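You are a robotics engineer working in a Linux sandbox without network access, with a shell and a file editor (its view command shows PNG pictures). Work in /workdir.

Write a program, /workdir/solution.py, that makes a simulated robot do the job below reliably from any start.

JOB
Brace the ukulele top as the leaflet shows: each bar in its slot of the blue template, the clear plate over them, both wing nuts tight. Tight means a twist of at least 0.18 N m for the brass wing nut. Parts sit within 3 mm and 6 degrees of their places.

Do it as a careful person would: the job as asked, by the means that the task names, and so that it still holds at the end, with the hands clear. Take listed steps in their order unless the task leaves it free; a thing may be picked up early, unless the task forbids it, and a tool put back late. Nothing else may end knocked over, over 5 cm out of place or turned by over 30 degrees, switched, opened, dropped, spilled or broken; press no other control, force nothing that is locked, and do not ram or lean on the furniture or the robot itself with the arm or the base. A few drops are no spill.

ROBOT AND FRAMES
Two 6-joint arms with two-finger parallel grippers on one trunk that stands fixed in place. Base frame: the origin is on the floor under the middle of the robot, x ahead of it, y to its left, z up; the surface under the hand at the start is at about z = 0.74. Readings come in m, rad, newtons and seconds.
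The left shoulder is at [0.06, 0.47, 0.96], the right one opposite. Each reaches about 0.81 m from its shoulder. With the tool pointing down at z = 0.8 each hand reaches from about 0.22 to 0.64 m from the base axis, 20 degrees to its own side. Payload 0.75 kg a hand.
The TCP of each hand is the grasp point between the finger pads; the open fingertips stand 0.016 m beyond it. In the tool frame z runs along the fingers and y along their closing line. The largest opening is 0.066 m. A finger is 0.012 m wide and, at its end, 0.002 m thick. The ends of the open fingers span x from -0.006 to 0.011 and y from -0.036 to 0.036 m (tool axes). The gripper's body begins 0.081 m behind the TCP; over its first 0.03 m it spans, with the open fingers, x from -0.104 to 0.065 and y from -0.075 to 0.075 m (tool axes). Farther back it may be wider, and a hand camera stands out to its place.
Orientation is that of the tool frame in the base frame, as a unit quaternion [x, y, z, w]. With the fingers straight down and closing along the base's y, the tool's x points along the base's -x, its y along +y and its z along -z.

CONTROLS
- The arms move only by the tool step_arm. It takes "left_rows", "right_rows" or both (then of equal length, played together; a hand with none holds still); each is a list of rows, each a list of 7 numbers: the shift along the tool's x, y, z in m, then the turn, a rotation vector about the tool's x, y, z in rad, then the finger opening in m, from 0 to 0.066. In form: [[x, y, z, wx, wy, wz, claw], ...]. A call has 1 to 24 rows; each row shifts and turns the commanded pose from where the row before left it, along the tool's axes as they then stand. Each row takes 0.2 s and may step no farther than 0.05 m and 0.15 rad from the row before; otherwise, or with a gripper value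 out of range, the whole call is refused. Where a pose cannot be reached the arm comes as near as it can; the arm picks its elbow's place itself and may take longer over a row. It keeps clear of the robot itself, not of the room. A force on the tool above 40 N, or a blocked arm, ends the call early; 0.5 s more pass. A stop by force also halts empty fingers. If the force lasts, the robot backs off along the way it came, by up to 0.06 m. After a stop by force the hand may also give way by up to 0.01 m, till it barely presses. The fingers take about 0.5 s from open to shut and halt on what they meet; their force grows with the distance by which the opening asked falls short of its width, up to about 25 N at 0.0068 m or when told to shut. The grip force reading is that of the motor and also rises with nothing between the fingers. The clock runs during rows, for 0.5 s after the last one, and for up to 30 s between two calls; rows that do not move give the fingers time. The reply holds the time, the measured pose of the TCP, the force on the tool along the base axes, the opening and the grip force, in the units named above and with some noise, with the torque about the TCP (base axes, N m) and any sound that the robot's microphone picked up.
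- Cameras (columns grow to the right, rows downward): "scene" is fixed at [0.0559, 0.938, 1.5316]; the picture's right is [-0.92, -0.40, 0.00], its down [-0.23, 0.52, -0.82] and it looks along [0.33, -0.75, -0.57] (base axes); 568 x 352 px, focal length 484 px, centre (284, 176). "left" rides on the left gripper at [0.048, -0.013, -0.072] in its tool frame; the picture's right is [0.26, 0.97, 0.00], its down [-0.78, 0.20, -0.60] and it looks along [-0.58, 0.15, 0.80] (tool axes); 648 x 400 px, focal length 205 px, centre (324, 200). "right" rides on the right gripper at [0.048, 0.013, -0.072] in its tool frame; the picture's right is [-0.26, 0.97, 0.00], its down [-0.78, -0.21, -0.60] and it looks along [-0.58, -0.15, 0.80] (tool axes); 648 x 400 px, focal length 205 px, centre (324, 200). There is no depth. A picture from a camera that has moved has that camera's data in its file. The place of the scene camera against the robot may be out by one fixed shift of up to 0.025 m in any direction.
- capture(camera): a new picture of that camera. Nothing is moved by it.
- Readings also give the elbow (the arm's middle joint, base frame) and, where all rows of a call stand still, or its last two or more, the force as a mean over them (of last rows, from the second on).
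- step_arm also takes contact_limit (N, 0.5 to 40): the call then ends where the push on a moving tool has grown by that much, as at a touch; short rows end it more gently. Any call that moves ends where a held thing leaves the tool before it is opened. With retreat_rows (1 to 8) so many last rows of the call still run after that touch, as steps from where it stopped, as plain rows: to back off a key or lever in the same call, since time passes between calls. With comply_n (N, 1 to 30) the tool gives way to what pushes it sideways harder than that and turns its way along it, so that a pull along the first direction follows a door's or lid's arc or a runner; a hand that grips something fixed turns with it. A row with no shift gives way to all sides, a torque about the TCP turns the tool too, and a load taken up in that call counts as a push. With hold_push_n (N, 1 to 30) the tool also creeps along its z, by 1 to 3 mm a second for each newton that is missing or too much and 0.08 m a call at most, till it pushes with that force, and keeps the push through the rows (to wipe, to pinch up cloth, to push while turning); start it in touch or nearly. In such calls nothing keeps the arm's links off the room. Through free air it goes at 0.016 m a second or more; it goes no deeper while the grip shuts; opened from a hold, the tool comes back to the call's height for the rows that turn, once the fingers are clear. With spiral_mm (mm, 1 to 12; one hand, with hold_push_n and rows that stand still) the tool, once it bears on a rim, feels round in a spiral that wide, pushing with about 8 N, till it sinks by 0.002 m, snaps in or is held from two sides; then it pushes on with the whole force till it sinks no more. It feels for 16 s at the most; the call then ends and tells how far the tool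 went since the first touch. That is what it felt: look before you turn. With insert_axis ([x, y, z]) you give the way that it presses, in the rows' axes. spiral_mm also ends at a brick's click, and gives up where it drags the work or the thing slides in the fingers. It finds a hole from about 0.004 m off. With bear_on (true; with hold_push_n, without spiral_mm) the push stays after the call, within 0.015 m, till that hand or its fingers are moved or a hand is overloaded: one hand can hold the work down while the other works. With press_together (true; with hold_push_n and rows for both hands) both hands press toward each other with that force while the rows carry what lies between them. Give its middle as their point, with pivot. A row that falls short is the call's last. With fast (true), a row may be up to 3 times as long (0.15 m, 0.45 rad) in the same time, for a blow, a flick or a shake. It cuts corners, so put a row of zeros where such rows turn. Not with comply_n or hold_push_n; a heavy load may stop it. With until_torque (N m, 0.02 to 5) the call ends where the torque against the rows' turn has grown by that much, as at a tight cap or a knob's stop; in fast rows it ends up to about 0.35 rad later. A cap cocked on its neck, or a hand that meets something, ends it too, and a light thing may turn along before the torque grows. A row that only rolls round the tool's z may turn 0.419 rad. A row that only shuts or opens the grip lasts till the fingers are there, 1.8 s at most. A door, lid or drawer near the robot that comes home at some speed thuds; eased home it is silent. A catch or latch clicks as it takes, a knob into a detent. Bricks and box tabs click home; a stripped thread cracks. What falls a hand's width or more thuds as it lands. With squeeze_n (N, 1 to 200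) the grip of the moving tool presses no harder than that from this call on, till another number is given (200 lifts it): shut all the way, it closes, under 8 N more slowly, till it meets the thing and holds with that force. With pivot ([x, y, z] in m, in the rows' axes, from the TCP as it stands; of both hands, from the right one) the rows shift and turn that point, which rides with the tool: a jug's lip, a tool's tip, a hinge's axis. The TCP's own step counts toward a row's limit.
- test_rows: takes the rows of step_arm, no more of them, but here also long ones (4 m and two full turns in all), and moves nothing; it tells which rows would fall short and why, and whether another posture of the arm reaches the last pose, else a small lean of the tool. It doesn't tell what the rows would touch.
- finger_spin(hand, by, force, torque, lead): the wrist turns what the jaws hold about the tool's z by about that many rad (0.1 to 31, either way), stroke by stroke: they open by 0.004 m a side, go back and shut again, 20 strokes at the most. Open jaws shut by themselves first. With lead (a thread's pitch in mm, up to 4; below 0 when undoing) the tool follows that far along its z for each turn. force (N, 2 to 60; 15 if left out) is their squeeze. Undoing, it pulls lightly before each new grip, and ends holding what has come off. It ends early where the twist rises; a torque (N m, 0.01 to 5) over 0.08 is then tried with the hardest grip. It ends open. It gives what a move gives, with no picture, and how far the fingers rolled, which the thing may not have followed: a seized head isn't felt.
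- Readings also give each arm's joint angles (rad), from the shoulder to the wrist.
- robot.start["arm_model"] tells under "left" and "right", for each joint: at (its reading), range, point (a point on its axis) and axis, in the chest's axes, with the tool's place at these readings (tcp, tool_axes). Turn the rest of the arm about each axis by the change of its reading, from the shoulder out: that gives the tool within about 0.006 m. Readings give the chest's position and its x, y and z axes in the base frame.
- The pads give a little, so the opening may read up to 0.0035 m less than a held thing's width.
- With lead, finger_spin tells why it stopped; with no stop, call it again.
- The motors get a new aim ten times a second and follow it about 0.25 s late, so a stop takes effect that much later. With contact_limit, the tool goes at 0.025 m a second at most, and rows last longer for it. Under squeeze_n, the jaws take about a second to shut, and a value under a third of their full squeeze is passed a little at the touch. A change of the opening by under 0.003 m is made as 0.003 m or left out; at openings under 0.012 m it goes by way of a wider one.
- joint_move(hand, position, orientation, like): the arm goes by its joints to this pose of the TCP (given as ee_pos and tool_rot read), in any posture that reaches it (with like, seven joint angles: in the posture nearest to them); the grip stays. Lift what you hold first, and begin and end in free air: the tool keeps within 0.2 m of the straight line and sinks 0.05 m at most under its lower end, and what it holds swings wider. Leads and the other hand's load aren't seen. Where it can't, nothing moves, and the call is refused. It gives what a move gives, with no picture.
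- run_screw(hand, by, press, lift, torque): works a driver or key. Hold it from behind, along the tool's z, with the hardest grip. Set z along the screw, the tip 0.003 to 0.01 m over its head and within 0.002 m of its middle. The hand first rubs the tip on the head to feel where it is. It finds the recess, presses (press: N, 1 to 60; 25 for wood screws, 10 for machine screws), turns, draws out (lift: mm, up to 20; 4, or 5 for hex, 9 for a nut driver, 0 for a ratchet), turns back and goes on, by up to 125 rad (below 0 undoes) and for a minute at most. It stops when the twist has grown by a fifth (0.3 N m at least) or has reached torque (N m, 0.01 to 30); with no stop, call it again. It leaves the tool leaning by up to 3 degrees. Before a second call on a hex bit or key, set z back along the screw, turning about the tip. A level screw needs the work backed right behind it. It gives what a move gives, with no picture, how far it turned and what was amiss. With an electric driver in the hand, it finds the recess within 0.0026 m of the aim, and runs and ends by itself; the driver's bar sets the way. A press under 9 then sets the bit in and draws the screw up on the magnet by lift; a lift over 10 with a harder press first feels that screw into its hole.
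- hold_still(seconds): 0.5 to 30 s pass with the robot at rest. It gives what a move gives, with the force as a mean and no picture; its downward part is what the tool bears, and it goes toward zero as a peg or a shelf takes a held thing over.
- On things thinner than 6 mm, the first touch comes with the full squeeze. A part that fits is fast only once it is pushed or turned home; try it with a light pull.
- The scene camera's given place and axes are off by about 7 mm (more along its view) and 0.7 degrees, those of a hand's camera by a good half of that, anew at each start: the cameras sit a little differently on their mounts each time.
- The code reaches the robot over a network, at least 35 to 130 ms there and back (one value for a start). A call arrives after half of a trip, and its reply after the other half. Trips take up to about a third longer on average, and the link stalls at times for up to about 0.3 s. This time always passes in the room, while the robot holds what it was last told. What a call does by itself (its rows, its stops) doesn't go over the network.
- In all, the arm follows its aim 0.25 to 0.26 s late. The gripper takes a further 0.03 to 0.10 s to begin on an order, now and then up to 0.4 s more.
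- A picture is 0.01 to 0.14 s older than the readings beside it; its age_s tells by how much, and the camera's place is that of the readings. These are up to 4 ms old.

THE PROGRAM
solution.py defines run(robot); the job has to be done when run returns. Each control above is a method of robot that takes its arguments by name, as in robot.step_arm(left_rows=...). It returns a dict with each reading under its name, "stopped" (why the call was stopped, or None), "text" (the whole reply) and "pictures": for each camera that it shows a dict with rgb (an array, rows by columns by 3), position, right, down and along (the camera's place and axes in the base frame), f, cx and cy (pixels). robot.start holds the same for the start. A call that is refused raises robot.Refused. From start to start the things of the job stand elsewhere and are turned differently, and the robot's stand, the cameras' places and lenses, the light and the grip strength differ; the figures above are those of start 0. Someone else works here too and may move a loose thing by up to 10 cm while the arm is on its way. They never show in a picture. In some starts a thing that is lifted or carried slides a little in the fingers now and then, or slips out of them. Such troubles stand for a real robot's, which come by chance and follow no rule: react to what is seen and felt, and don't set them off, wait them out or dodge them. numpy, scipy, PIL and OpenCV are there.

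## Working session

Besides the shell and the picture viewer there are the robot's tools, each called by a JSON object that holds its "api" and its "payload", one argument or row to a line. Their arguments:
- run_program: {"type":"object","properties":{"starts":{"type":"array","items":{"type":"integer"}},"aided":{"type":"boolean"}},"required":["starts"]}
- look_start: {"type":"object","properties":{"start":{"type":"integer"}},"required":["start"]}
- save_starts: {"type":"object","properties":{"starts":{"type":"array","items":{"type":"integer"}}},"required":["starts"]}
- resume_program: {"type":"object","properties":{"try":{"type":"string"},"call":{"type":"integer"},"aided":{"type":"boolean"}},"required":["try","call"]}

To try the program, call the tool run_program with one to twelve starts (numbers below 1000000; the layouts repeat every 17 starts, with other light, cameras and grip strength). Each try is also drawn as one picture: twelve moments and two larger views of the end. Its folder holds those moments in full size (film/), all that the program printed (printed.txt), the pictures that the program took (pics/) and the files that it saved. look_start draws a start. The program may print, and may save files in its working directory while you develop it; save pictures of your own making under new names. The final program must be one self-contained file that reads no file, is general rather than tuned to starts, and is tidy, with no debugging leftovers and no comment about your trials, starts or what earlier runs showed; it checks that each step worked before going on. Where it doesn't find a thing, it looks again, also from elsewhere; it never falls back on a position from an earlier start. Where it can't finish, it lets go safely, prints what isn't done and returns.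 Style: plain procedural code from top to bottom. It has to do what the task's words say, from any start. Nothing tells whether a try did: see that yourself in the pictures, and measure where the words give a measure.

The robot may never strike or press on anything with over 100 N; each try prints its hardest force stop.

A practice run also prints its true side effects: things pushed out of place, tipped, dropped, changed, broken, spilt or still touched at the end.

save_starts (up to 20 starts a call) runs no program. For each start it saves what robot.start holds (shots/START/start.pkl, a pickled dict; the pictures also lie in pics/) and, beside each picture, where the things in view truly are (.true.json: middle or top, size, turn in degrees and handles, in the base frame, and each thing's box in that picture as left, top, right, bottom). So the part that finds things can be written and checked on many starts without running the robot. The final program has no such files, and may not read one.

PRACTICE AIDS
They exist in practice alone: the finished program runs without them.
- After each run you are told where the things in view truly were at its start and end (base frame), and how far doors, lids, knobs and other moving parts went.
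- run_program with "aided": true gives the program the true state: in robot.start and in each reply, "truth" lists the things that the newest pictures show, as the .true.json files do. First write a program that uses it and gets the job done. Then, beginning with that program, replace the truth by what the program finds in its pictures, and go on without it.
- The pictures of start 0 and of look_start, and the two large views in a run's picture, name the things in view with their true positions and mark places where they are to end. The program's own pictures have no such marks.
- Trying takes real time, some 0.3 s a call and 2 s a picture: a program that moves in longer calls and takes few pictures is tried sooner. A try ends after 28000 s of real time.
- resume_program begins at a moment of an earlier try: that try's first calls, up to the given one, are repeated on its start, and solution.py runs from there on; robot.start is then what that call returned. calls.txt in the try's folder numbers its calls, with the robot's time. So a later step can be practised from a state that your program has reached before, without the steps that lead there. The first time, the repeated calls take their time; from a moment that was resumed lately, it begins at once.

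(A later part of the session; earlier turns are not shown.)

View /workdir/v/x.png

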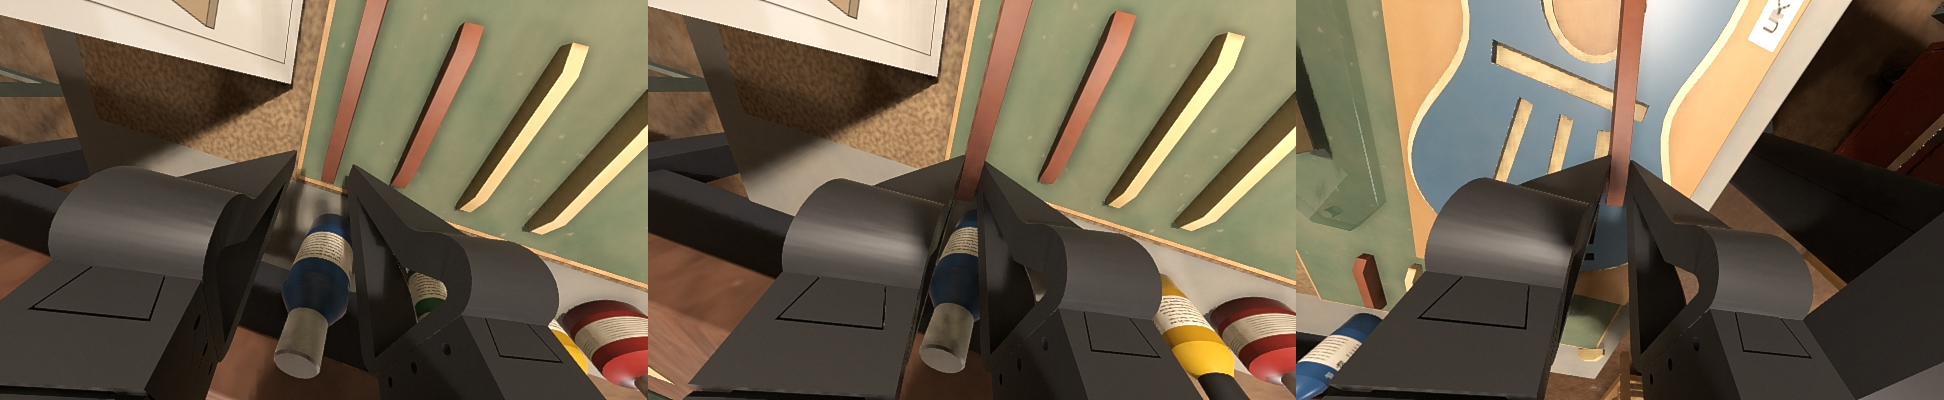

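```bash
cd /workdir; F='calib|candidate| down |stroke|twist|above|shut|pushed'; echo == 108; grep -v -E "$F" runs/033_start108/log.txt | grep -B9 -A6 "slot 7 the left" | cut -c1-220; echo == 104; grep -v -E "$F" runs/033_start104/log.txt | grep -B14 -A10 "is to be seen" | cut -c1-200;  echo == 112; grep -v -E "calib|candidate|stroke|twist" runs/033_start112/log.txt | sed -n '/plate laid/,$p' | grep -v " down " | cut -c1-180 | head -70
```

```text
== 108
[363 814s] held short brace 0.063
[365 816s] grip short brace 0.943 [ 0.12  0.03 -0.31  0.67  1.44  1.97] (20.0,91.4,59.3 y160.1 p0.0 r-0.2) None
[365 816s] aim (-0.6,0.7,0.2 y-0.2 p-0.4 r-0.4) None
[379 841s] seated? 5 0.806 [0.57 0.62 0.48] None (27.0,105.7,36.4 y-20.0 p0.0 r0.0)
[379 841s] MARK bar seated
[383 848s] study short brace (-92.4,213.5,12.3 y72.3 p-0.1 r-0.8) 0.9 None
[383 848s] plan short brace 1.297 left (-5.3,-1.7,13.5 y-0.9 p6.9 r-172.9) 24.532 8.5
[386 854s] refine short brace (-92.9,212.4,11.8 y72.3 p0.3 r-0.6) 0.952 [-0.49 -1.19 -1.67] None
[389 859s] TEXT step_arm left hand out of reach, approached as far as the arm can: row 1 (row 1: the arm would meet the robot's body; short by 0.003 m and 0.0 rad)
[389 859s] SETBACK short brace in slot 7 the left arm stopped: out of reach 
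[391 861s] TEXT step_arm left hand out of reach, approached as far as the arm can: row 1 (row 1: the arm would meet the robot's body; short by 0.009 m and 0.017 rad)
[391 861s] SETBACK short brace in slot 7 the left arm stopped: out of reach 
[400 879s] study short brace (-92.4,213.5,12.5 y72.2 p0.0 r-0.8) 0.876 None
[400 879s] plan short brace 1.331 left (-0.6,-1.6,13.4 y0.0 p0.0 r-173.0) 24.532 8.5
[403 885s] refine short brace (-92.6,211.6,13.4 y72.4 p0.1 r-0.2) 0.895 [-0.19 -1.85 -0.13] None
[407 892s] gap short brace 5.8 [ 0.31 -0.4   0.8 ] [ 1.1 -1.7  1.9]
[409 894s]   slid? 0.655 [  1.2    0.4    0.87 -48.29 -20.77  -4.64]
[409 894s] grip short brace 0.618 [  1.36   0.3    0.29 -50.64  -4.45  -5.85] (-90.6,212.6,54.4 y72.9 p0.1 r3.4) None
== 104
[280 580s] grip long brace 0.955 [  0.01  -0.01  -0.09 -12.3   -2.3   -4.66] (-15.9,43.9,55.2 y90.4 p0.3 r1.3) None
[280 580s] aim (0.1,0.9,0.2 y0.0 p0.4 r-0.2) None
[294 607s] seated? 2 0.828 [0.7  0.64 0.66] None (0.0,43.3,36.4 y90.0 p0.0 r0.0)
[294 607s] MARK bar seated
[298 614s] study long brace (25.8,237.6,12.4 y90.1 p-0.2 r-0.5) 0.949 None
[298 614s] plan long brace 1.07 left (3.4,0.0,14.0 y180.0 p0.0 r180.0) 23.0 8.5
[301 622s] refine long brace (24.7,237.8,12.2 y90.1 p0.6 r4.0) 0.894 [-1.13  0.22 -1.3 ] None
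[304 627s] gap long brace 5.9 [-0.37 -0.42 -0.52] [ 2.3 -0.9  5.6]
[306 629s] grip long brace 0.969 [-0.23  0.22 -0.29 12.9   2.56  1.83] (24.3,238.3,49.5 y89.7 p0.4 r3.3) None
[306 629s] held long brace 0.113
[309 636s] grip long brace 0.949 [ 0.14 -0.12 -0.35 -1.22  7.14  0.74] (47.1,41.7,58.0 y-100.1 p-0.6 r0.2) None
[309 636s] aim (0.0,0.7,0.1 y-0.1 p0.2 r0.1) None
[324 665s] seated? 3 0.86 [0.68 0.63 0.7 ] None (30.9,42.3,36.4 y80.0 p0.0 r0.0)
[324 665s] MARK bar seated
[441 883s] SETBACK long brace in slot 5 no long brace is to be seen 
[514 1065s] study long brace (107.1,311.4,2.3 y175.5 p-0.1 r96.0) 0.778 None
[514 1065s] plan long brace 18.37 left (22.3,15.3,-3.0 y173.2 p-1.7 r-76.1) 17.807 2.275
[518 1079s] refine long brace (106.7,311.9,2.5 y175.6 p0.2 r88.8) 0.928 [-0.41  0.52 -0.97] None
[523 1087s] gap long brace 12.8 [-0.93  0.48 -1.5 ] [-3.8  0.3  7.2]
[525 1089s] grip long brace 0.814 [  0.38   0.75   2.11 218.25 -17.45  31.37] (106.5,310.5,35.9 y176.0 p1.7 r90.8) None
[525 1089s] held long brace inf
[525 1089s] spot long brace inf None
[525 1089s] MARK before hand-over
[525 1089s] meeting 1.281 (-75.9,-114.7,138.9 y33.5 p-10.0 r74.5) (-30.8,0.0,14.1 y0.0 p7.0 r180.0) (22.3,16.8,-4.0 y172.0 p-2.1 r-74.5)
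[525 1089s]   detour 14 0.0 (84.2,310.3,56.4 y-6.2 p6.5 r-164.7) (-60.0,-94.2,150.0 y-150.9 p17.1 r-147.8) [10.06 43.  ]
== 112
[378 792s] plate laid 0.8 [0.17 1.29 1.42] (0.1,-1.3,61.3 y-90.0 p-0.0 r0.3) None
[378 792s] MARK plate laid
[383 806s] study wing nut (-58.4,-233.0,15.5 y65.7 p0.2 r-0.4) 0.845 None
[383 806s] plan wing nut 1.406 right (5.3,0.0,10.3 y180.0 p7.0 r180.0) 31.0 6.0
[386 810s] refine wing nut (-58.4,-233.5,15.7 y65.2 p-0.1 r0.2) 0.782 [ 0.05 -0.46  0.23] None
[389 816s] gap wing nut 13.8 [ 0.89 -0.31 -0.07] [0.3 2.  2.1]
[391 818s] grip wing nut 0.802 [  0.07   0.01  -0.34 -18.11   5.87  -6.03] (-60.2,-233.5,55.0 y65.2 p-0.8 r1.4) None
[391 818s] held wing nut 0.041
[393 822s]   slid? 0.296 [  14.58   -0.29   -3.39   32.53 -307.56   -4.87]
[393 822s] grip wing nut 0.23 [-0.1   0.2   0.24 -7.58 -8.   -5.27] (-0.0,-146.9,88.4 y179.8 p0.5 r0.5) None
[393 822s] aim (0.5,0.7,-1.8 y-0.1 p-0.7 r0.1) None
[393 822s] MARK aimed
[404 838s]   slid? 0.236 [  14.33   -0.14   -3.47   20.97 -375.13   -6.81]
[404 838s] grip wing nut 0.281 [ 0.3  -0.13 -0.07 17.16 -9.9  -0.58] (-0.2,-147.1,88.0 y-179.9 p0.8 r-0.9) None
[404 838s] aim (0.3,0.6,-1.7 y-0.1 p-0.8 r0.0) None
[404 838s] MARK aimed
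[414 852s]   slid? 0.259 [  15.27   -0.16   -4.41   14.69 -285.9   -15.97]
[414 852s] grip wing nut 0.224 [-0.39  0.06  0.55 -8.32  1.33 -0.78] (-1.3,-146.7,87.7 y-180.0 p0.2 r1.1) None
[414 852s] aim (0.2,0.8,-1.9 y-0.1 p-0.8 r0.1) None
[414 852s] MARK aimed
[423 864s]   slid? 0.274 [  14.6    -0.07   -4.     25.47 -476.52  -13.49]
[423 864s] grip wing nut 0.306 [ 0.31 -0.29  0.02 34.19 -6.05 -6.8 ] (1.5,-146.9,86.6 y-179.3 p0.4 r-1.5) None
[423 864s] aim (0.2,0.6,-2.1 y-0.1 p-0.8 r0.0) None
[423 864s] MARK aimed
[437 884s] SETBACK right wing nut on its stud the wing nut does not go over the stud 
[440 888s] held wing nut 0.042
[440 888s] spot wing nut 0.084 (-83.2,-219.2,15.5 y-0.1 p0.0 r0.0)
[443 896s]   slid? 0.305 [  12.27   -0.59   -0.63   19.16 -540.14   -9.06]
[443 896s] grip wing nut 0.217 [ 0.07 -0.01  0.14 -4.12 -1.64 -0.93] (-83.1,-218.5,42.0 y0.1 p0.2 r0.5) None
[451 912s] study wing nut (-82.4,-219.3,15.7 y22.2 p-0.1 r-0.9) 0.732 None
[451 912s] plan wing nut 1.499 right (-1.4,0.0,11.2 y0.0 p-7.0 r180.0) 31.0 6.0
[454 919s] refine wing nut (-82.3,-219.3,15.2 y22.0 p0.1 r-0.0) 0.796 [ 0.15 -0.03 -0.31] None
[457 924s] gap wing nut 13.8 [ 0.22 -0.34 -0.24] [0.5 0.4 3.6]
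[459 926s] grip wing nut 0.822 [-0.59 -0.05  0.12 -0.52 -2.57 -4.92] (-83.5,-219.2,52.7 y21.8 p-0.4 r-0.2) None
[459 926s] held wing nut 0.039
[462 933s] grip wing nut 0.755 [-0.03 -0.08  0.14  3.67  5.75  3.93] (-0.8,-146.3,89.8 y-135.5 p0.5 r0.3) None
[462 933s] aim (-0.6,-0.8,0.0 y-0.0 p-0.3 r-0.2) None
[462 933s] MARK aimed
[482 964s] nut seen 0.871 (-1.1,-145.0,65.9 y45.5 p-0.3 r-0.5) None
[482 964s] MARK nut on
[486 971s] study wing nut (128.2,-229.0,15.8 y91.2 p0.1 r-0.5) 0.889 None
[486 971s] plan wing nut 5.94 right (0.0,0.0,10.5 y180.0 p0.0 r180.0) 31.0 6.0
[489 976s] refine wing nut (128.1,-229.1,15.8 y90.1 p-0.1 r0.3) 0.828 [-0.05 -0.04  0.3 ] None
[493 983s] gap wing nut 13.8 [-0.19 -0.09 -0.26] [-4.5 -3.7  4.4]
[495 985s] grip wing nut 0.726 [  0.02   0.03  -0.18  31.78   2.69 -14.2 ] (128.4,-228.9,51.5 y90.8 p-0.5 r-1.2) None
[495 985s] held wing nut inf
[495 985s] spot wing nut 0.23 (-43.0,-200.5,15.5 y90.0 p0.0 r0.0)
[497 989s] grip wing nut 0.756 [ 0.23 -0.11 -0.42 13.68  2.66  0.81] (-41.5,-202.5,40.7 y90.1 p-0.1 r-0.7) None
[505 1003s] study wing nut (-44.0,-201.7,15.2 y90.6 p-0.8 r-0.1) 0.889 None
[505 1003s] plan wing nut 1.841 left (0.0,0.0,10.5 y0.0 p0.0 r180.0) 31.0 6.0
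[509 1014s] refine wing nut (-43.3,-202.7,15.6 y90.6 p-0.0 r0.0) 0.687 [ 0.72 -1.06  0.13] None
[514 1024s] gap wing nut 13.8 [0.16 0.31 0.09] [ 0.8 -3.6  6.2]
[516 1026s] grip wing nut 0.854 [ 0.22 -0.01  0.05 13.2  -4.63 12.19] (-43.2,-202.4,51.7 y89.6 p0.4 r1.0) None
[516 1026s] held wing nut 0.052
[519 1034s] grip wing nut 0.771 [ 0.01  0.14  0.13  8.11  4.15 -2.11] (-3.5,147.3,89.5 y-134.9 p0.2 r1.3) None
[519 1034s] aim (1.4,-0.3,0.0 y0.5 p0.1 r-0.7) None
[519 1034s] MARK aimed
[530 1050s] grip wing nut 0.838 [ 0.02 -0.03  0.   -0.05 -0.09  1.71] (1.0,144.7,91.7 y-133.8 p-0.1 r-0.1) None
[530 1050s] aim (1.3,-0.0,0.3 y0.6 p0.4 r-0.9) None
[530 1050s] MARK aimed
[538 1060s] grip wing nut 0.859 [-0.05 -0.04  0.12 11.28 -4.96 -1.31] (0.9,147.4,92.1 y-134.0 p-0.1 r0.7) None
[538 1060s] aim (0.9,0.1,-0.4 y0.6 p0.1 r-0.6) None
[538 1060s] MARK aimed
[553 1079s] grip wing nut 0.87 [ 0.38  0.09 -0.25 22.29 -4.3  -2.49] (0.0,145.1,91.3 y-133.8 p-0.3 r1.6) None
[553 1079s] aim (0.3,0.7,-2.1 y0.3 p0.1 r-0.1) None
[553 1079s] MARK aimed
[561 1092s] SETBACK left wing nut on its stud the wing nut does not go over the stud 
[564 1096s] held wing nut 0.043
[564 1096s] spot wing nut 0.08 (156.0,261.4,15.5 y-134.7 p0.0 r0.0)
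[566 1100s] grip wing nut 0.879 [ -0.37  -0.06   0.56 -25.62  -5.37  -0.39] (156.7,260.2,40.6 y-134.5 p-0.1 r-1.6) None
```

```bash
cd /workdir; for s in 117 121; do echo == $s; grep -B32 -A22 "not tight yet" runs/033_start$s/log.txt | grep -v -E "candidate" | cut -c1-130 | awk 'NR%2==1 || /SETBACK|MARK|seen/'; done; cat dev/nutlog.sh
```

```text
== 117
[752 1471s]   twist 0.21 1.532 13.3 [4.4 2.8 1.6]
[754 1473s]   twist 0.24 1.613 13.3 [-1.3 -1.9 -0.8]
[756 1474s]   twist 0.26 1.693 13.3 [-4.6 -3.4 -3. ]
[758 1476s]   twist 0.21 1.77 13.3 [3.7 2.5 1.5]
[760 1477s]   twist 0.26 1.855 13.3 [ 1.   1.3 -0.7]
[762 1479s]   twist 0.26 1.927 13.3 [ 1.4  0.6 -1.1]
[764 1480s]   twist 0.21 2.014 13.3 [3.4 2.6 1.2]
[766 1482s]   twist 0.19 2.093 13.3 [ 1.2  1.  -0.4]
[768 1483s]   twist 0.25 2.173 13.3 [3.9 3.3 1.6]
[770 1485s]   twist 0.25 2.251 13.3 [-1.9 -1.2 -2.2]
[772 1486s]   twist 0.24 2.332 13.3 [-2.  -2.4 -1.1]
[774 1488s]   twist 0.24 2.409 13.3 [ 0.6  0.2 -1.2]
[776 1490s]   twist 0.27 2.487 13.3 [ 1.   0.3 -0.1]
[778 1491s]   twist 0.28 2.567 13.3 [0.7 0.8 0.9]
[780 1492s]   twist 0.23 2.646 13.3 [ 0.5  0.9 -0.7]
[782 1494s]   twist 0.29 2.728 13.3 [ 1.   0.4 -0.7]
[787 1499s] SETBACK right wing nut tight the wing nut is not tight yet 
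[791 1509s] nut seen 0.874 (-0.5,-145.5,60.5 y91.7 p0.5 r-0.6) None
[791 1509s] MARK nut on
[801 1524s] STOPPED step_arm stopped in row 6 (right hand): the torque grew by the amount asked; the commanded pose is now the mea
[801 1524s]   stroke 0 False 13.3 [-0.91 -0.31 -1.86] [ 0.08 -0.18  0.01]
[801 1524s] MARK nut bears
[802 1525s]   twist 0.15 -0.244 13.3 [1.9 1.4 0.7]
[804 1526s]   twist 0.19 -0.169 13.7 [5.  2.9 0.1]
[806 1528s]   twist 0.28 -0.094 14.1 [4.5 3.  0.1]
[808 1530s]   twist 0.3 -0.017 14.1 [-0.4 -0.5 -2.9]
[810 1531s]   twist 0.28 0.044 14.1 [ 2.8  0.9 -0.8]
[812 1532s]   twist 0.26 0.124 14.1 [ 2.8 -0.1 -0.8]
[814 1534s]   twist 0.26 0.204 14.4 [3.1 1.6 0.9]
[816 1536s]   twist 0.25 0.284 14.1 [4.3 3.  1.3]
== 121
[756 1461s]   twist 0.33 2.002 13.1 [6.6 6.7 4.8]
[758 1463s]   twist 0.31 2.063 13.1 [-5.4 -5.6 -0.5]
[760 1464s]   twist 0.38 2.119 13.1 [7.9 6.4 6.2]
[762 1466s]   twist 0.36 2.161 13.1 [8.4 8.  5.9]
[764 1468s]   twist 0.3 2.222 13.1 [-9.  -9.6 -3.8]
[766 1469s]   twist 0.31 2.285 13.1 [-3.7 -4.5  0.2]
[768 1471s]   twist 0.26 2.323 13.1 [-9.3 -8.5 -3. ]
[770 1473s]   twist 0.32 2.388 13.1 [7.3 8.  4.4]
[772 1474s]   twist 0.3 2.414 13.1 [-6.6 -7.  -2. ]
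[774 1476s]   twist 0.3 2.468 13.3 [0.2 0.3 0.6]
[776 1477s]   twist 0.34 2.498 13.3 [-4.9 -5.4 -4. ]
[778 1479s]   twist 0.34 2.539 13.3 [-5.1 -4.9 -1.4]
[780 1481s]   twist 0.31 2.601 13.1 [3.4 2.7 4.5]
[782 1483s]   twist 0.34 2.641 13.1 [5.7 4.9 5.9]
[784 1484s]   twist 0.34 2.695 13.1 [-2.5 -2.1 -1.3]
[786 1486s]   twist 0.33 2.733 13.1 [-6.4 -6.3 -2.4]
[791 1491s] SETBACK right wing nut tight the wing nut is not tight yet 
[796 1503s] nut seen 0.803 (-0.6,-146.0,59.5 y94.7 p0.5 r-1.1) None
[796 1503s] MARK nut on
[805 1520s] STOPPED step_arm stopped in row 4 (right hand): the torque grew by the amount asked; the commanded pose is now the mea
[805 1520s]   stroke 0 False 13.1 [-0.23 -0.51 -0.88] [ 0.02  0.08 -0.09]
[805 1520s] MARK nut bears
[806 1521s]   twist 0.19 -0.394 13.1 [-4.9 -6.2 -0.2]
[808 1522s]   twist 0.3 -0.326 13.1 [-2.5 -4.1 -2. ]
[810 1524s]   twist 0.33 -0.286 13.1 [-2.7 -2.3 -1.8]
[812 1526s]   twist 0.3 -0.25 13.1 [-5.4 -6.  -2.9]
[814 1528s]   twist 0.35 -0.213 13.1 [ 2.1  2.3 -1.4]
[816 1529s]   twist 0.36 -0.173 13.1 [6.7 6.4 5.5]
[818 1531s]   twist 0.34 -0.127 13.3 [7.9 7.  5.1]
[820 1532s]   twist 0.35 -0.096 13.3 [-5.8 -6.8 -2.3]
grep -E "nut seen|twist|SETBACK|nut tight|nut snug|stroke" runs/$1/log.txt | awk '/MARK nut snug/{c++} c>=1' | python3 -c "
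import sys,re
tw=[]
for l in sys.stdin:
    if 'twist' in l:
        p=l.split('twist')[1].split(); tw.append((float(p[0]),float(p[1]),float(p[2]))); continue
    if tw: print('      twist n=%d from q=%.2f to %.2f (%.0f deg) gap %.1f->%.1f last %s'%(len(tw),tw[0][1],tw[-1][1],(tw[-1][1]-tw[0][1])*57.3,tw[0][2],tw[-1][2],[t[0] for t in tw[-6:]])); tw=[]
    if 'True' in l: continue
    print(re.sub(r'\[ *-?[\d.]+ +-?[\d.]+ +-?[\d.]+ *\]','',l.rstrip())[:130])
"
```

```bash
cd /workdir; ls; wc -l src/*; cat build.sh; cat dev/final.py; cat dev/sub.py
```

```text
__pycache__
build.sh
dev
pics
runs
shots
solution.py
src
src_bak_0305
src_bak_0440
src_bak_1740
src_bak_2000
src_bak_2240
start0
v
    93 src/00_head.py
   220 src/10_arm.py
    85 src/12_parts.py
   185 src/15_room.py
   255 src/20_sight.py
   142 src/25_shape.py
   201 src/27_find.py
   196 src/28_survey.py
   212 src/30_grasp.py
   353 src/40_move.py
   373 src/50_job.py
  2315 total
#!/bin/sh
# usage: [FROM=run:call] build.sh main.py  (dev build with hooks)
cd /workdir && cat src/[0-8]*.py "$@" dev/hook.py > solution.py
python3 - >> solution.py <<'P'
import os,pickle,base64,zlib
f=os.environ.get('FROM'); s=''
if f:
    r,n=f.split(':'); s=base64.b64encode(zlib.compress(pickle.load(open(f'/workdir/runs/{r}/rec.pkl','rb'))['marks'][int(n)])).decode()
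print(f'STATE = "{s}"')
P
python3 -m py_compile solution.py && wc -l solution.py
import ast,glob,re,sys
parts=[open(f).read().strip('\n') for f in sorted(glob.glob('/workdir/src/[0-8]*.py'))]
text='\n\n\n'.join(parts)+'\n'
text=''.join(l for l in text.splitlines(True) if not re.match(r'\s*(log|mark)\(',l))
text=re.sub(r'\n{4,}','\n\n\n',text)
tree=ast.parse(text)
loads={n.id for n in ast.walk(tree) if isinstance(n,ast.Name) and isinstance(n.ctx,ast.Load)}
top=set()
for n in tree.body:
    if isinstance(n,(ast.FunctionDef,ast.ClassDef)): top.add(n.name)
    elif isinstance(n,ast.Assign): top|={x.id for t in n.targets for x in ast.walk(t) if isinstance(x,ast.Name)}
    elif isinstance(n,(ast.Import,ast.ImportFrom)): top|={(a.asname or a.name) for a in n.names}
print('unused top', top-loads)
import builtins
for f in [n for n in tree.body if isinstance(n,ast.FunctionDef)]:
    st={x.id for x in ast.walk(f) if isinstance(x,ast.Name) and isinstance(x.ctx,ast.Store)}|{a.arg for x in ast.walk(f) if isinstance(x,ast.arguments) for a in x.args+[x.vararg,x.kwarg] if a}|{x.name for x in ast.walk(f) if isinstance(x,(ast.FunctionDef,ast.ExceptHandler)) and x is not f and x.name}
    ld={x.id for x in ast.walk(f) if isinstance(x,ast.Name) and isinstance(x.ctx,ast.Load)}
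    if st-ld-{'_'}: print('unused in',f.name,st-ld-{'_'})
    if ld-st-top-set(dir(builtins)): print('UNDEFINED in',f.name,ld-st-top-set(dir(builtins)))
    if st&top: print('shadows in',f.name,st&top)
out=sys.argv[1] if len(sys.argv)>1 else '/workdir/v/final.py'
open(out,'w').write(text); print(out,len(text.splitlines()),'lines; longest',max(map(len,text.splitlines())))
def sub(p,*pairs):
    s=open(p).read()
    for a,b in pairs:
        assert a in s,(p,a)
        s=s.replace(a,b)
    open(p,'w').write(s)
```

```bash
cd /workdir; cat src/15_room*; cat src/50_job*
```

```text
# ---------------------------------------------------------------- room to move

BOARD_TOP, BASE_TOP, TEMPLATE_TOP, STUD_TOP = 7 * MM, 27 * MM, 34 * MM, 67 * MM
STUD_Y = 0.146
DECK_EDGE, SHOULDER_RADIUS = np.array([0.17, 0.83]), 0.127          # x and z in the base frame
BOTTLE_ROW = {"wax bottle": -0.03, "oil bottle": 0.045, "cleaner bottle": 0.115, "polish bottle": 0.19}
HERE = (np.zeros(3), np.eye(3))


def solid(corners, pose=HERE, round_=False):
    """An obstacle: the box, or upright cylinder, that holds these points of a posed body."""
    low, high = corners.min(0), corners.max(0)
    return carry(pose, (low + high) / 2), pose[1], (high - low) / 2, round_


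def supports():
    """The flat tops that a part may lie on: bench, board, the jig's base, its template, the plate."""
    found = [solid(block((-137, 900), (-900, 900), (-200, 0))), solid(block((-110, 230), (-240, 300), (-50, 7)))]
    found += [solid(block(*extent), JOB["place"]) for extent in (
        ((-100, 100), (-162, 162), (0, 27)), ((-65, 65), (-125, 124), (0, 34)), ((-87, 87), (12, 100), (0, 34)))]
    return found + [solid(PLATE_SHEET, thing["pose"]) for thing in JOB["things"] if thing["kind"] == "plate" and not thing["hand"]]


def ground(points):
    """The height of what lies under these points."""
    height = np.zeros(points.shape[:-1])
    for middle, axes, half, _ in supports():
        inside = np.all(abs((points - middle) * [1, 1, 0] @ axes)[..., :2] < half[:2], -1)
        height = np.maximum(height, inside * (middle[2] + half[2]))
    return height


def clutter(skip=None):
    """The studs, what stands around the board, and the parts that lie about."""
    found = [solid(cylinder(3, (0, 67)) + [0, y, 0], JOB["place"], True) for y in (-STUD_Y, STUD_Y)]
    found += [solid(block((0, 100), (-180, 243), (0, 290)), (np.array([0.239, 0, 0]), about_y(20 * DEG))),
              solid(block((-100, 170), (-490, -280), (0, 31))), solid(block((170, 300), (-450, -300), (0, 50))),
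              solid(block((-60, 600), (415, 900), (0, 105))), solid(block((130, 600), (440, 900), (0, 430)))]
    found += [solid(part, bottle["pose"], True) for bottle in JOB["bottles"] for part in SHAPES[bottle["kind"]]
              if bottle is not skip and not bottle["hand"]]
    return found + [solid(np.vstack(SHAPES[thing["kind"]]), thing["pose"]) for thing in JOB["things"]
                    if thing is not skip and not thing["hand"]]


def hand_solids(pose, gap):
    return [solid(part, pose) for part in both_fingers(FINGER, gap) + GRIPPER]


def obstacles(hand=None):
    """All that is in a hand's way: with the rest, the other hand and its load."""
    found = supports() + clutter()
    if hand:
        load = load_of(OTHER[hand])
        found += hand_solids(tool(OTHER[hand]), ARM[OTHER[hand]]["gap"])
        found += [solid(bulk_of(load["kind"]), pose_of(load))] if load else []
    return found


def pose_of(thing):
    return compose(tool(thing["hand"]), invert(thing["grip"])) if thing["hand"] else thing["pose"]


def distances(points, solids):
    """Distance from each point to the nearest obstacle, below zero inside it."""
    nearest = np.full(len(points), 0.05)
    low, high = points.min(0), points.max(0)
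    for middle, axes, half, round_ in solids:
        reach = abs(axes) @ half + 0.05
        if np.all(middle - reach < high) and np.all(middle + reach > low):
            out = abs((points - middle) @ axes)
            out = np.c_[norm(out[:, :2]), out[:, 2]] - half[1:] if round_ else out - half
            nearest = np.minimum(nearest, norm(np.maximum(out, 0)) + np.minimum(out.max(1), 0))
    return nearest


def hand_points(opening, thing=None):
    """Points of a gripper and of what it holds, in the tool frame, with the margin that each needs."""
    points = np.vstack(both_fingers([FINGER_POINTS], opening) + [GRIPPER_POINTS])
    margins = 1 * MM + 0.06 * np.minimum(TIP[2] - points[:, 2], 0.1)
    if thing is None:
        return points, margins
    size = HALF[thing["kind"]] / MM
    load = fill(PLATE_SHEET if thing["kind"] == "plate" else block(*np.c_[-size, size]), 14 * MM)
    return np.vstack([points, carry(invert(thing["grip"]), load)]), np.r_[margins, np.zeros(len(load))]


def body_room(hand, q, opening):
    """How much room a hand has to spare toward the robot's own deck and shoulder."""
    pose = forward(hand, q)
    if pose[0][0] > 0.42:
        return 0.05
    points = hand_points(opening)[0]
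    at = carry(pose, points)
    deck = norm(np.maximum(at[:, ::2] - DECK_EDGE, 0)) - np.where(points[:, 2] > -0.07, 9 * MM, 18 * MM)
    return min(deck.min(), norm((at - shoulder(hand))[:, :2]).min() - SHOULDER_RADIUS)


def strain(hand, pose, opening=0.025):
    """How awkward a pose is for an arm, the more so near one that it has failed to take;
    infinite where it is out of reach."""
    q = joints_for(hand, pose)
    spare = np.minimum(q - JOINT_LOW, JOINT_HIGH - q)
    if spare.min() < 0 or body_room(hand, q, opening) < 0:
        return np.inf
    return float(np.exp(-spare / 0.12).sum() + 0.1 * q[3] ** 2) + 10 * sum(abs(q - other).max() < 0.15 for other in ARM[hand]["barred"])


def reachable(hand, pose, opening=0.025):
    return strain(hand, pose, opening) < 10


def clearance(pose, cloud, solids):
    return float((distances(carry(pose, cloud[0]), solids) - cloud[1]).min())


def load_of(hand):
    return next((thing for thing in JOB["things"] + JOB["bottles"] if thing["hand"] == hand), None)


def joint_path(corners, speed):
    path, limits = [], speed * np.array([0.075, 0.075, 0.1, 0.12, 0.12, 0.13])
    for a, b in zip(corners, corners[1:]):
        count = int(np.ceil((abs(b - a) / limits).max() - 1e-6))
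        path += [a + (b - a) * (i + 1) / count for i in range(count)]
    return path or [corners[-1]]


def detours(hand, start, end):
    """Lists of poses by way of which a hand may go from start to end: the plain ones first, then some at random."""
    def above(pose, height, shift):
        return shifted(pose, max(height - pose[0][2], 0) * UP + shift)

    for height, retreat in [(0, 0), (0.09, 0), (0.13, 0), (0.17, 0), (0.15, 0.05), (0.15, -0.05), (0.22, 0), (0.2, 0.1), (0.26, 0.12)]:
        yield [above(pose, height, -retreat * unit(from_shoulder(hand, pose[0]) * [1, 1, 0])) for pose in (start, end)]
    chance = JOB["chance"]
    for _ in range(120):
        middle = nudged(start, chance.uniform(0.2, 0.8) * difference(end, start))
        yield [above(pose, chance.uniform(0.1, 0.24), chance.normal(0, spread, 3) * [1, 1, 0])
               for pose, spread in ((start, 0.025), (middle, 0.08), (end, 0.025))]


def travel(hand, pose, opening=None):
    """Take the hand to a pose by the lowest way that keeps clear of everything. Fingers that are to
    end narrower close first, as they then need less room."""
    if opening is not None and opening < ARM[hand]["gap"] - 5 * MM:
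        set_fingers(hand, opening, rest=0)
    gap = max(ARM[hand]["gap"], opening or 0)
    load, ends, solids = load_of(hand), (aim_of(hand), pose), obstacles(hand)
    cloud = hand_points(gap, load)
    rooms = [clearance(end, cloud, solids) for end in ends]
    best = (-0.018, None)
    for count, vias in enumerate(detours(hand, *ends)):
        corners = [ARM[hand]["goal"]] + [np.clip(joints_for(hand, via), JOINT_LOW, JOINT_HIGH) for via in vias] + [joints_for(hand, pose)]
        spare = 0.0
        for q in joint_path(corners, 0.5):
            at = tool_at(hand, q)
            need = min([0.02] + [room - 2 * MM + 0.15 * norm(difference(at, end) * [1, 1, 1, 0.1, 0.1, 0.1]) for room, end in zip(rooms, ends)])
            spare = min(spare, clearance(at, cloud, solids) - need, body_room(hand, q, gap) + 2 * MM)
            if spare < best[0]:
                break
        if spare > best[0]:
            best = spare, corners
        if best[0] >= -max(0, count - 7) * 0.1 * MM:
            break
    log(*["  detour", count, best[0] * 1000, show(ends[0]), show(ends[1]), np.array(rooms) * 1000] * (count > 8))
    if best[1] is None:
        ARM[hand]["barred"].append(corners[-1])
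        raise Setback(f"there is no clear way for the {hand} hand")
    follow(hand, joint_path(best[1], 0.4 if load and load["kind"] == "plate" else 1.0), opening, rest=1)


def rest_pose(hand):
    """Where a hand waits, in the base frame."""
    return np.array([0.27, 0.44 * SIDE[hand], 1.0]), DOWN


def park(hand):
    """Take the hand out of the other's way."""
    pose = compose(invert(JOB["jig"]), rest_pose(hand))
    if norm(tool(hand)[0] - pose[0]) > 0.04:
        travel(hand, pose)
    if not ARM[hand]["squared"]:
        square_up(hand)




# ---------------------------------------------------------------- the bars

SEATED = 36.4 * MM                          # height of a bar's middle in its slot


def slot_poses(number):
    _, x, y, heading, _, _ = SLOTS[number]
    return [(np.array([x * MM, y * MM, SEATED]), about_z((heading + end) * DEG)) for end in (0, 180)]


def take_aim(thing, target, offset):
    """Hold a part near its target and see how it and the jig truly stand. Returns the target in the world."""
    hand = thing["hand"]
    travel(hand, shifted(compose(compose(JOB["place"], target), thing["grip"]), offset))
    view = look(hand)
    inspect_grip(thing, view)
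    jig = sight_jig(view)
    log("aim", jig and show(jig), true_near("bracing jig", np.zeros(3)))
    return compose(jig or JOB["place"], target)


def drop_into_slot(bar, target):
    """Loosen the fingers on a bar just over its slot and shuffle it sideways till its front end drops in.
    Then push that end against the slot's end, and let the rear one drop."""
    hand, cage = bar["hand"], 2 * HALF[bar["kind"]][1] + 0.7 * MM
    slot = take_aim(bar, target, 0.016 * target[1][:, 1] + 0.022 * UP)
    grip, ahead = bar["grip"], np.sign(bar["grip"][1][0, 0])

    def at(along, across, height):
        return compose(compose(slot, (np.array([ahead * along, across, height]) * MM, np.eye(3))), grip)

    def path(alongs, acrosses, heights):
        return [joints_for(hand, at(*step)) for step in np.broadcast(alongs, acrosses, heights)]

    sway = np.sin(np.arange(1, 16) * np.pi / 5)
    settle(hand, at(-2, 0, 9), 0.008 * UP)
    follow(hand, path(-2, 0, [7.5, 6]))
    log("  above", difference(tool(hand), at(0, 0, 0))[:3] @ slot[1] * [ahead, 1, 1] * 1000, show(grip))
    bar.update(hand=None, pose=compose(JOB["place"], target))
    set_fingers(hand, cage)
    follow(hand, path(-2, 0, [4, 3]) + path(np.linspace(-2, -1, 15), 3 * sway, 2.5))
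    set_fingers(hand, 0)
    log("  shut", ARM[hand]["gap"] * 1000, difference(tool(hand), at(0, 0, 0))[:3] @ slot[1] * [ahead, 1, 1] * 1000)
    follow(hand, path(np.linspace(0, 4, 5), 0, 2.5), rest=1)
    log("  pushed", ARM[hand]["gap"] * 1000, difference(tool(hand), at(0, 0, 0))[:3] @ slot[1] * [ahead, 1, 1] * 1000)
    set_fingers(hand, cage)
    follow(hand, path(np.linspace(3.5, 3, 10), -2.5 * sway[:10], 2.5))
    withdraw(hand, cage + 7 * MM)


def seat_margin(views, number):
    """By how much the views suit a bar that is down in this slot better than one with either end up,
    or an empty slot. Only what stands above the template shows."""
    kind = SLOTS[number][0]
    slot, corners = slot_poses(number)[0], SHAPES[kind][0]
    views, shares = best_views(views, spine(kind, slot), 4), []
    if len(views) < 2:
        return -1.0
    for end, rise in ((0, 0.0), (1, 2.05 * MM), (-1, 2.05 * MM), (0, -8.5 * MM)):
        pose = compose(slot, (np.array([1.5 * MM * end, 0, rise]), about_y(-end * rise / HALF[kind][0])))
        crest = corners + np.outer(np.maximum(TEMPLATE_TOP - carry(pose, corners)[:, 2], 0), UP)
        spread = spread_of(slot, (0.5 + abs(end), 0.5, 0.3), (2, 0.3, 0.5))
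        shares.append(fit_body(views, [crest], pose, tint_of(kind), (3, 2, 2), spread, slack=0.3 * MM)[1])
    log("seated?", number, shares[0], np.array(shares[1:]), true_near(kind, slot[0]), show(slot))
    return shares[0] - max(*shares[1:], 0.6)


def jig_views(hand, pose, distance=0.14, swing=0.0):
    """Views of a spot on the jig from two sides, in the jig's frame."""
    return [on_jig(view) for view in look_from_both_sides(hand, compose(JOB["place"], pose), distance, swing)]


def is_seated(hand, number):
    """Look at a slot, and again if in doubt, to tell whether its bar is down in it."""
    views = []
    for distance, swing, enough in ((0.14, 0.0, 0.05), (0.125, 0.6, 0.03), (0.125, -0.6, 0.0)):
        views += jig_views(hand, slot_poses(number)[0], distance, swing)
        margin = seat_margin(views, number)
        if margin > enough or (margin < -0.08 and swing):
            break
    return margin > 0


def seat_bar(number):
    kind = SLOTS[number][0]
    bar, target = bring(kind, slot_poses(number))
    hand = bar["hand"]
    drop_into_slot(bar, target)
    JOB["filled"].append(number)
    try:
        seated = is_seated(hand, number)
    finally:
        JOB["filled"].remove(number)
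    if not seated:
        raise Setback(f"the {kind} did not drop into its slot")
    bar.update(done=True, pose=compose(JOB["place"], target), slot=number)
    JOB["filled"].append(number)
    mark("bar seated")


def check_bars():
    """Look at all the bars once more before they are covered, and put right any that has been shifted."""
    views = []
    for y in (0.08, -0.05):
        spot = np.array([0, y, SEATED]), about_z(np.pi / 2 * (y > 0))
        views += jig_views(nearer_hand(spot[0]), spot, 0.17)
    for number in range(len(SLOTS)):
        hand = nearer_hand(slot_poses(number)[0][0])
        if number in JOB["filled"] and seat_margin(views, number) < 0.03 and not is_seated(hand, number):
            next(bar for bar in JOB["things"] if bar["done"] and bar["slot"] == number).update(done=False)
            JOB["filled"].remove(number)
        if number not in JOB["filled"]:
            seat_bar(number)
    mark("bars checked")


# ---------------------------------------------------------------- the plate and the nuts

PLATE_ON_BARS, NUT_LANDED, NUT_HOME = 59.9 * MM, 65 * MM, 59.5 * MM
PITCH = 1 * MM
TIGHT = 0.45                                # N m as read: the twist asked for, with room for the wrist's friction


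def dithered(thing, target, miss):
    """The hand's pose for a part at this target on the jig, a little off after each miss."""
    reach, angle = min(miss, 1) * (0.6 + 0.15 * miss) * MM, 2.4 * (miss + 4 * thing["tries"])
    swing = 2 * reach * np.sin(1.7 * angle)
    return compose(nudged(target, np.array([reach * np.cos(angle), reach * np.sin(angle), 0, 0, 0, swing])), thing["grip"])


def lower_onto_studs(hand, pose, depth):
    """Lower the hand to depth under a pose at which its part is level with the studs' tops.
    False if the part comes to bear on them."""
    settle(hand, shifted(pose, 5 * MM * UP), 0.008 * UP, 0.8 * MM)
    return sink(hand, pose, np.r_[np.arange(3.5, -5, -1.2) * MM, np.arange(-7 * MM, -depth - MM, -2 * MM)])


def watch_plate(plate):
    """The pose of the held plate in the jig's frame, as its own hand and the free one see it."""
    hand, watcher = plate["hand"], OTHER[plate["hand"]]
    spot = carry(JOB["place"], np.array([0, 0.06 * SIDE[watcher], STUD_TOP]))
    sights = [unit(np.array([x, -0.4 * SIDE[watcher], -1])) for x in (0.7, -0.5)]
    views = [view for sight in sights for view in look_at(watcher, spot, 0.19, bearing(watcher, spot), sight)]
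    park(watcher)
    views = [on_jig(view) for view in views + [look(hand)]]
    if ARM[hand]["gap"] < 3 * MM:
        raise Setback("the plate has slipped out")
    held = compose(invert(JOB["place"]), pose_of(plate))
    pose, share = examine(views, "plate", [compose(held, (np.zeros(3), about_y(angle * DEG))) for angle in range(-9, 10, 3)])
    log("watched", len(views), share, show(pose), "held", show(held), "jig", show(JOB["place"]), true_near("plate", pose[0]), true_near("bracing jig", pose[0]))
    if share < 0.45:
        raise Setback("the plate does not show in the fingers")
    plate["grip"] = compose(invert(compose(JOB["place"], pose)), tool(hand))
    return pose


def lay_plate():
    """Lower the plate over both studs, and let go only once both its ends are seen to be on them."""
    level = STUD_TOP - PLATE_SHEET[0, 2]
    plate, target = bring("plate", [(level * UP, about_z(angle * DEG)) for angle in (90, -90)])
    hand, holes = plate["hand"], np.outer([-STUD_Y, STUD_Y], [1, 0, 0])
    take_aim(plate, target, 0.025 * UP)
    for miss in range(6):
        watch_plate(plate)
        mark("aimed")
        if lower_onto_studs(hand, dithered(plate, compose(JOB["place"], target), miss), 13 * MM):
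            off = carry(watch_plate(plate), holes) - carry(target, holes)
            log("holes", off.ravel() * 1000)
            if off[:, 2].max() < -5 * MM and abs(off[:, :2]).max() < 4.5 * MM:
                break
        glide(hand, shifted(aim_of(hand), (level + 0.014 - pose_of(plate)[0][2]) * UP), 3 * MM)
    else:
        raise Setback("the plate does not go over the studs")
    glide(hand, shifted(aim_of(hand), (PLATE_ON_BARS - pose_of(plate)[0][2]) * UP), 3 * MM)
    seat = PLATE_ON_BARS * UP, target[1]
    plate.update(hand=None, pose=compose(JOB["place"], seat))
    withdraw(hand, 32 * MM)
    tilted = [nudged(seat, np.r_[0, 0, abs(angle) * STUD_Y, angle, 0, 0]) for angle in np.arange(-5, 5.1, 2.5) * DEG]
    pose, share = examine(jig_views(hand, seat, 0.2), "plate", tilted + [shifted(seat, 0.024 * UP)])
    off = abs(spine("plate", pose) - spine("plate", seat)).max(0)
    log("plate laid", share, off * 1000, show(pose), true_near("plate", pose[0]))
    if share < 0.45 or off.max() > 5.5 * MM:
        plate["pose"] = compose(JOB["place"], pose)
        raise Setback("the plate does not lie flat on the bars")
    plate.update(done=True, pose=compose(JOB["place"], seat))
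    mark("plate laid")


def see_nut(hand, nut):
    """Look at a nut on its stud, and note its height and heading."""
    foot, views = np.array([0, nut["stud"]]), []
    poses = [(np.r_[foot, z * MM], about_z(angle * DEG)) for angle in range(0, 180, 12) for z in (60, 66, 73)]
    for swing in (np.pi / 4, -np.pi / 4):
        views += jig_views(hand, (np.r_[foot, nut["pose"][0][2]], np.eye(3)), 0.13, swing)
        pose, share = examine(views, "wing nut", poses, 1.5 * MM)
        log("nut seen", share, show(pose), true_near("wing nut", pose[0]))
        if share > 0.45 and norm(pose[0][:2] - foot) < 3 * MM:
            nut["pose"] = compose(JOB["place"], (np.r_[foot, pose[0][2]], about_z(heading_of(pose))))
            return
    forget(nut)
    raise Setback("the wing nut is not on its stud")


def set_nut(y):
    """Put a loose wing nut on the stud at this y."""
    targets = [(np.array([0, y, STUD_TOP + HALF["wing nut"][2]]), about_z(angle * DEG)) for angle in range(0, 360, 45)]
    nut, target = bring("wing nut", targets)
    hand = nut["hand"]
    for miss in range(4):
        pose = dithered(nut, take_aim(nut, target, 0.016 * UP), miss)
        mark("aimed")
        if lower_onto_studs(hand, pose, 9 * MM):
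            nut.update(pose=compose(JOB["place"], (np.array([0, y, NUT_LANDED]), target[1])), hand=None, done=True, stud=y)
            withdraw(hand, 27 * MM)
            return nut
        glide(hand, shifted(pose, 0.012 * UP), 3 * MM)
    nut["regrip"] = True
    raise Setback("the wing nut does not go over the stud")


def nut_on(hand):
    """The wing nut on the stud at this hand's side, as it now stands. One is put there if need be."""
    y = SIDE[hand] * STUD_Y
    nut = next((thing for thing in JOB["things"] if thing.get("stud") == y), None) or set_nut(y)
    see_nut(hand, nut)
    mark("nut on")
    return nut


def roll_wrist(hand, angle, pace, **options):
    """Turn the wrist alone, clockwise for a positive angle."""
    count = int(abs(angle) / pace) + 1
    return follow(hand, [ARM[hand]["goal"] + np.eye(6)[5] * angle * (i + 1) / count for i in range(count)], **options)


def wind_wrist(hand, angle):
    """Turn the commanded wrist angle alone, so that the hand neither lifts nor presses what it twists."""
    play(hand, [inverse(hand, ARM[hand]["command"]) + np.eye(6)[5] * angle])
    return ARM[hand]["torque"][2]


def run_down(hand, nut, strokes):
    """Turn a nut by so many half turns at most. True, with the nut still in the fingers, if it comes to bear."""
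    arm, pose = ARM[hand], nut["pose"]
    holds = [compose(pose, grip) for price, grip, _, _ in grips("wing nut", UP) if price < 1e-6]
    hold = min(holds, key=lambda hold: abs(joints_for(hand, hold)[5] + 0.6))
    travel(hand, shifted(hold, 0.035 * UP), 27 * MM)
    found, share = refine("wing nut", pose, look(hand), 0.5 * MM)
    hold = shifted(hold, (found[0] - pose[0]) * [1, 1, 0] * (share > 0.45) - 0.7 * MM * UP)
    lowest = hold[0][2] + min(NUT_HOME - pose[0][2], 0)
    settle(hand, shifted(hold, 0.018 * UP))
    close_in(hand, hold)
    for stroke in range(strokes):
        if norm(hold[0] - tool(hand)[0]) > 1.5 * MM and stroke:
            settle(hand, hold, 0.008 * UP, tries=2)
        set_fingers(hand, 0, rest=0)
        if not 11 * MM < arm["gap"] < 17 * MM:
            withdraw(hand, 44 * MM)
            raise Setback("the fingers missed the wing nut's hub")
        sweep = 1.3 - arm["goal"][5]
        free = roll_wrist(hand, sweep, 0.2, until_torque=0.15)
        log("  stroke", stroke, free, arm["gap"] * 1000, (tool(hand)[0] - hold[0]) * 1000, arm["torque"])
        if not free:
            return True
        set_fingers(hand, 44 * MM, rest=0)
        roll_wrist(hand, -np.pi, 0.4)
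        hold = np.r_[hold[0][:2], max(hold[0][2] - PITCH * sweep / (2 * np.pi), lowest)], about_z(np.pi - sweep) @ hold[1]
    withdraw(hand, 44 * MM)
    return False


def snug_nut(hand):
    """Run a nut nearly down, so that the plate stays level when the other one is tightened."""
    nut = nut_on(hand)
    if run_down(hand, nut, min(int(2 * (nut["pose"][0][2] - NUT_HOME) / PITCH), 12)):
        withdraw(hand, 44 * MM)
        square_up(hand)
    mark("nut snug")


def tighten_nut(hand):
    """Turn a nut till it bears on the plate, and then on, little by little, till it is tight.
    Returns the angle between its wings as they stood before and after."""
    nut, twist = nut_on(hand), 0.0
    before = heading_of(nut["pose"])
    if not run_down(hand, nut, 26):
        raise Setback("the wing nut does not come to bear")
    mark("nut bears")
    while twist < TIGHT and ARM[hand]["q"][5] < JOINT_HIGH[5] - 0.2:
        twist = wind_wrist(hand, 0.04 if twist < 0.3 else 0.02)
        log("  twist", twist, ARM[hand]["q"][5], ARM[hand]["gap"] * 1000, ARM[hand]["force"])
    wind_wrist(hand, -0.06)
    withdraw(hand, 44 * MM)
    square_up(hand)
    if twist < TIGHT:
        raise Setback("the wing nut is not tight yet")
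    see_nut(hand, nut)
    if nut["pose"][0][2] > NUT_LANDED - 1.5 * MM:
        raise Setback("the wing nut has not come down on the plate")
    mark("nut tight")
    return abs((heading_of(nut["pose"]) - before + np.pi / 2) % np.pi - np.pi / 2)


def confirm_nuts():
    """Tightening one nut may ease the other. Try them in turn, till both take the twist without turning much."""
    firm = 0
    for hand in HANDS * 4:
        firm = firm + 1 if tighten_nut(hand) < 20 * DEG else 0
        if firm == 2:
            return
    raise Setback("the wing nuts keep slackening")


# ---------------------------------------------------------------- the job

def recover():
    """After a setback: note what has slipped from the fingers, and get the hands clear of the work."""
    for hand in HANDS:
        load = load_of(hand)
        if load:
            set_fingers(hand, 0)
        if load and ARM[hand]["gap"] < 3 * MM:
            forget(load)
            load = None
        if tool(hand)[0][2] < 0.12:
            withdraw(hand, 0 if load else ARM[hand]["gap"] + 8 * MM * (ARM[hand]["opening"] < ARM[hand]["gap"]))
        if not ARM[hand]["squared"]:
            (square_up if load else park)(hand)
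        if load and "bottle" in load["kind"]:
            stand_bottle(load, load["pose"][0])


def let_go():
    """Put down whatever is held, and take both hands away."""
    recover()
    for hand in HANDS:
        load = load_of(hand)
        if load:
            put_down(load, choose_spot(load, [], any_side=True) or load["pose"])
    return_bottles()
    for hand in HANDS:
        park(hand)


def persist(name, step, *arguments, tries=10):
    """Try a step till it works. False if it never does."""
    for attempt in range(tries):
        try:
            if attempt:
                recover()
            step(*arguments)
            return True
        except Exception as trouble:
            print(f"{name}: {trouble}")
            log("SETBACK", name, trouble, "" if isinstance(trouble, Setback) else traceback.format_exc())
    return False


def run(robot):
    begin(robot)
    steps = [("finding the jig and the parts", get_ready)]
    steps += [(f"{slot[0]} in slot {number + 1}", seat_bar, number) for number, slot in enumerate(SLOTS)]
    steps += [("bottles back in place", return_bottles), ("check of the bars", check_bars), ("clear plate", lay_plate)]
    steps += [("right wing nut on its stud", nut_on, "right"), ("left wing nut on its stud", nut_on, "left"),
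              ("right wing nut run down", snug_nut, "right"), ("left wing nut tight", tighten_nut, "left"),
              ("right wing nut tight", tighten_nut, "right"), ("check of both wing nuts", confirm_nuts)]
    while steps and persist(*steps[0]):
        steps.pop(0)
    clear = persist("taking the hands away", let_go, tries=3)
    undone = [step[0] for step in steps] + ["taking the hands away"] * (not clear)
    print("Not done: " + "; ".join(undone) if undone else "Done: the top is braced and both wing nuts are tight.")
```

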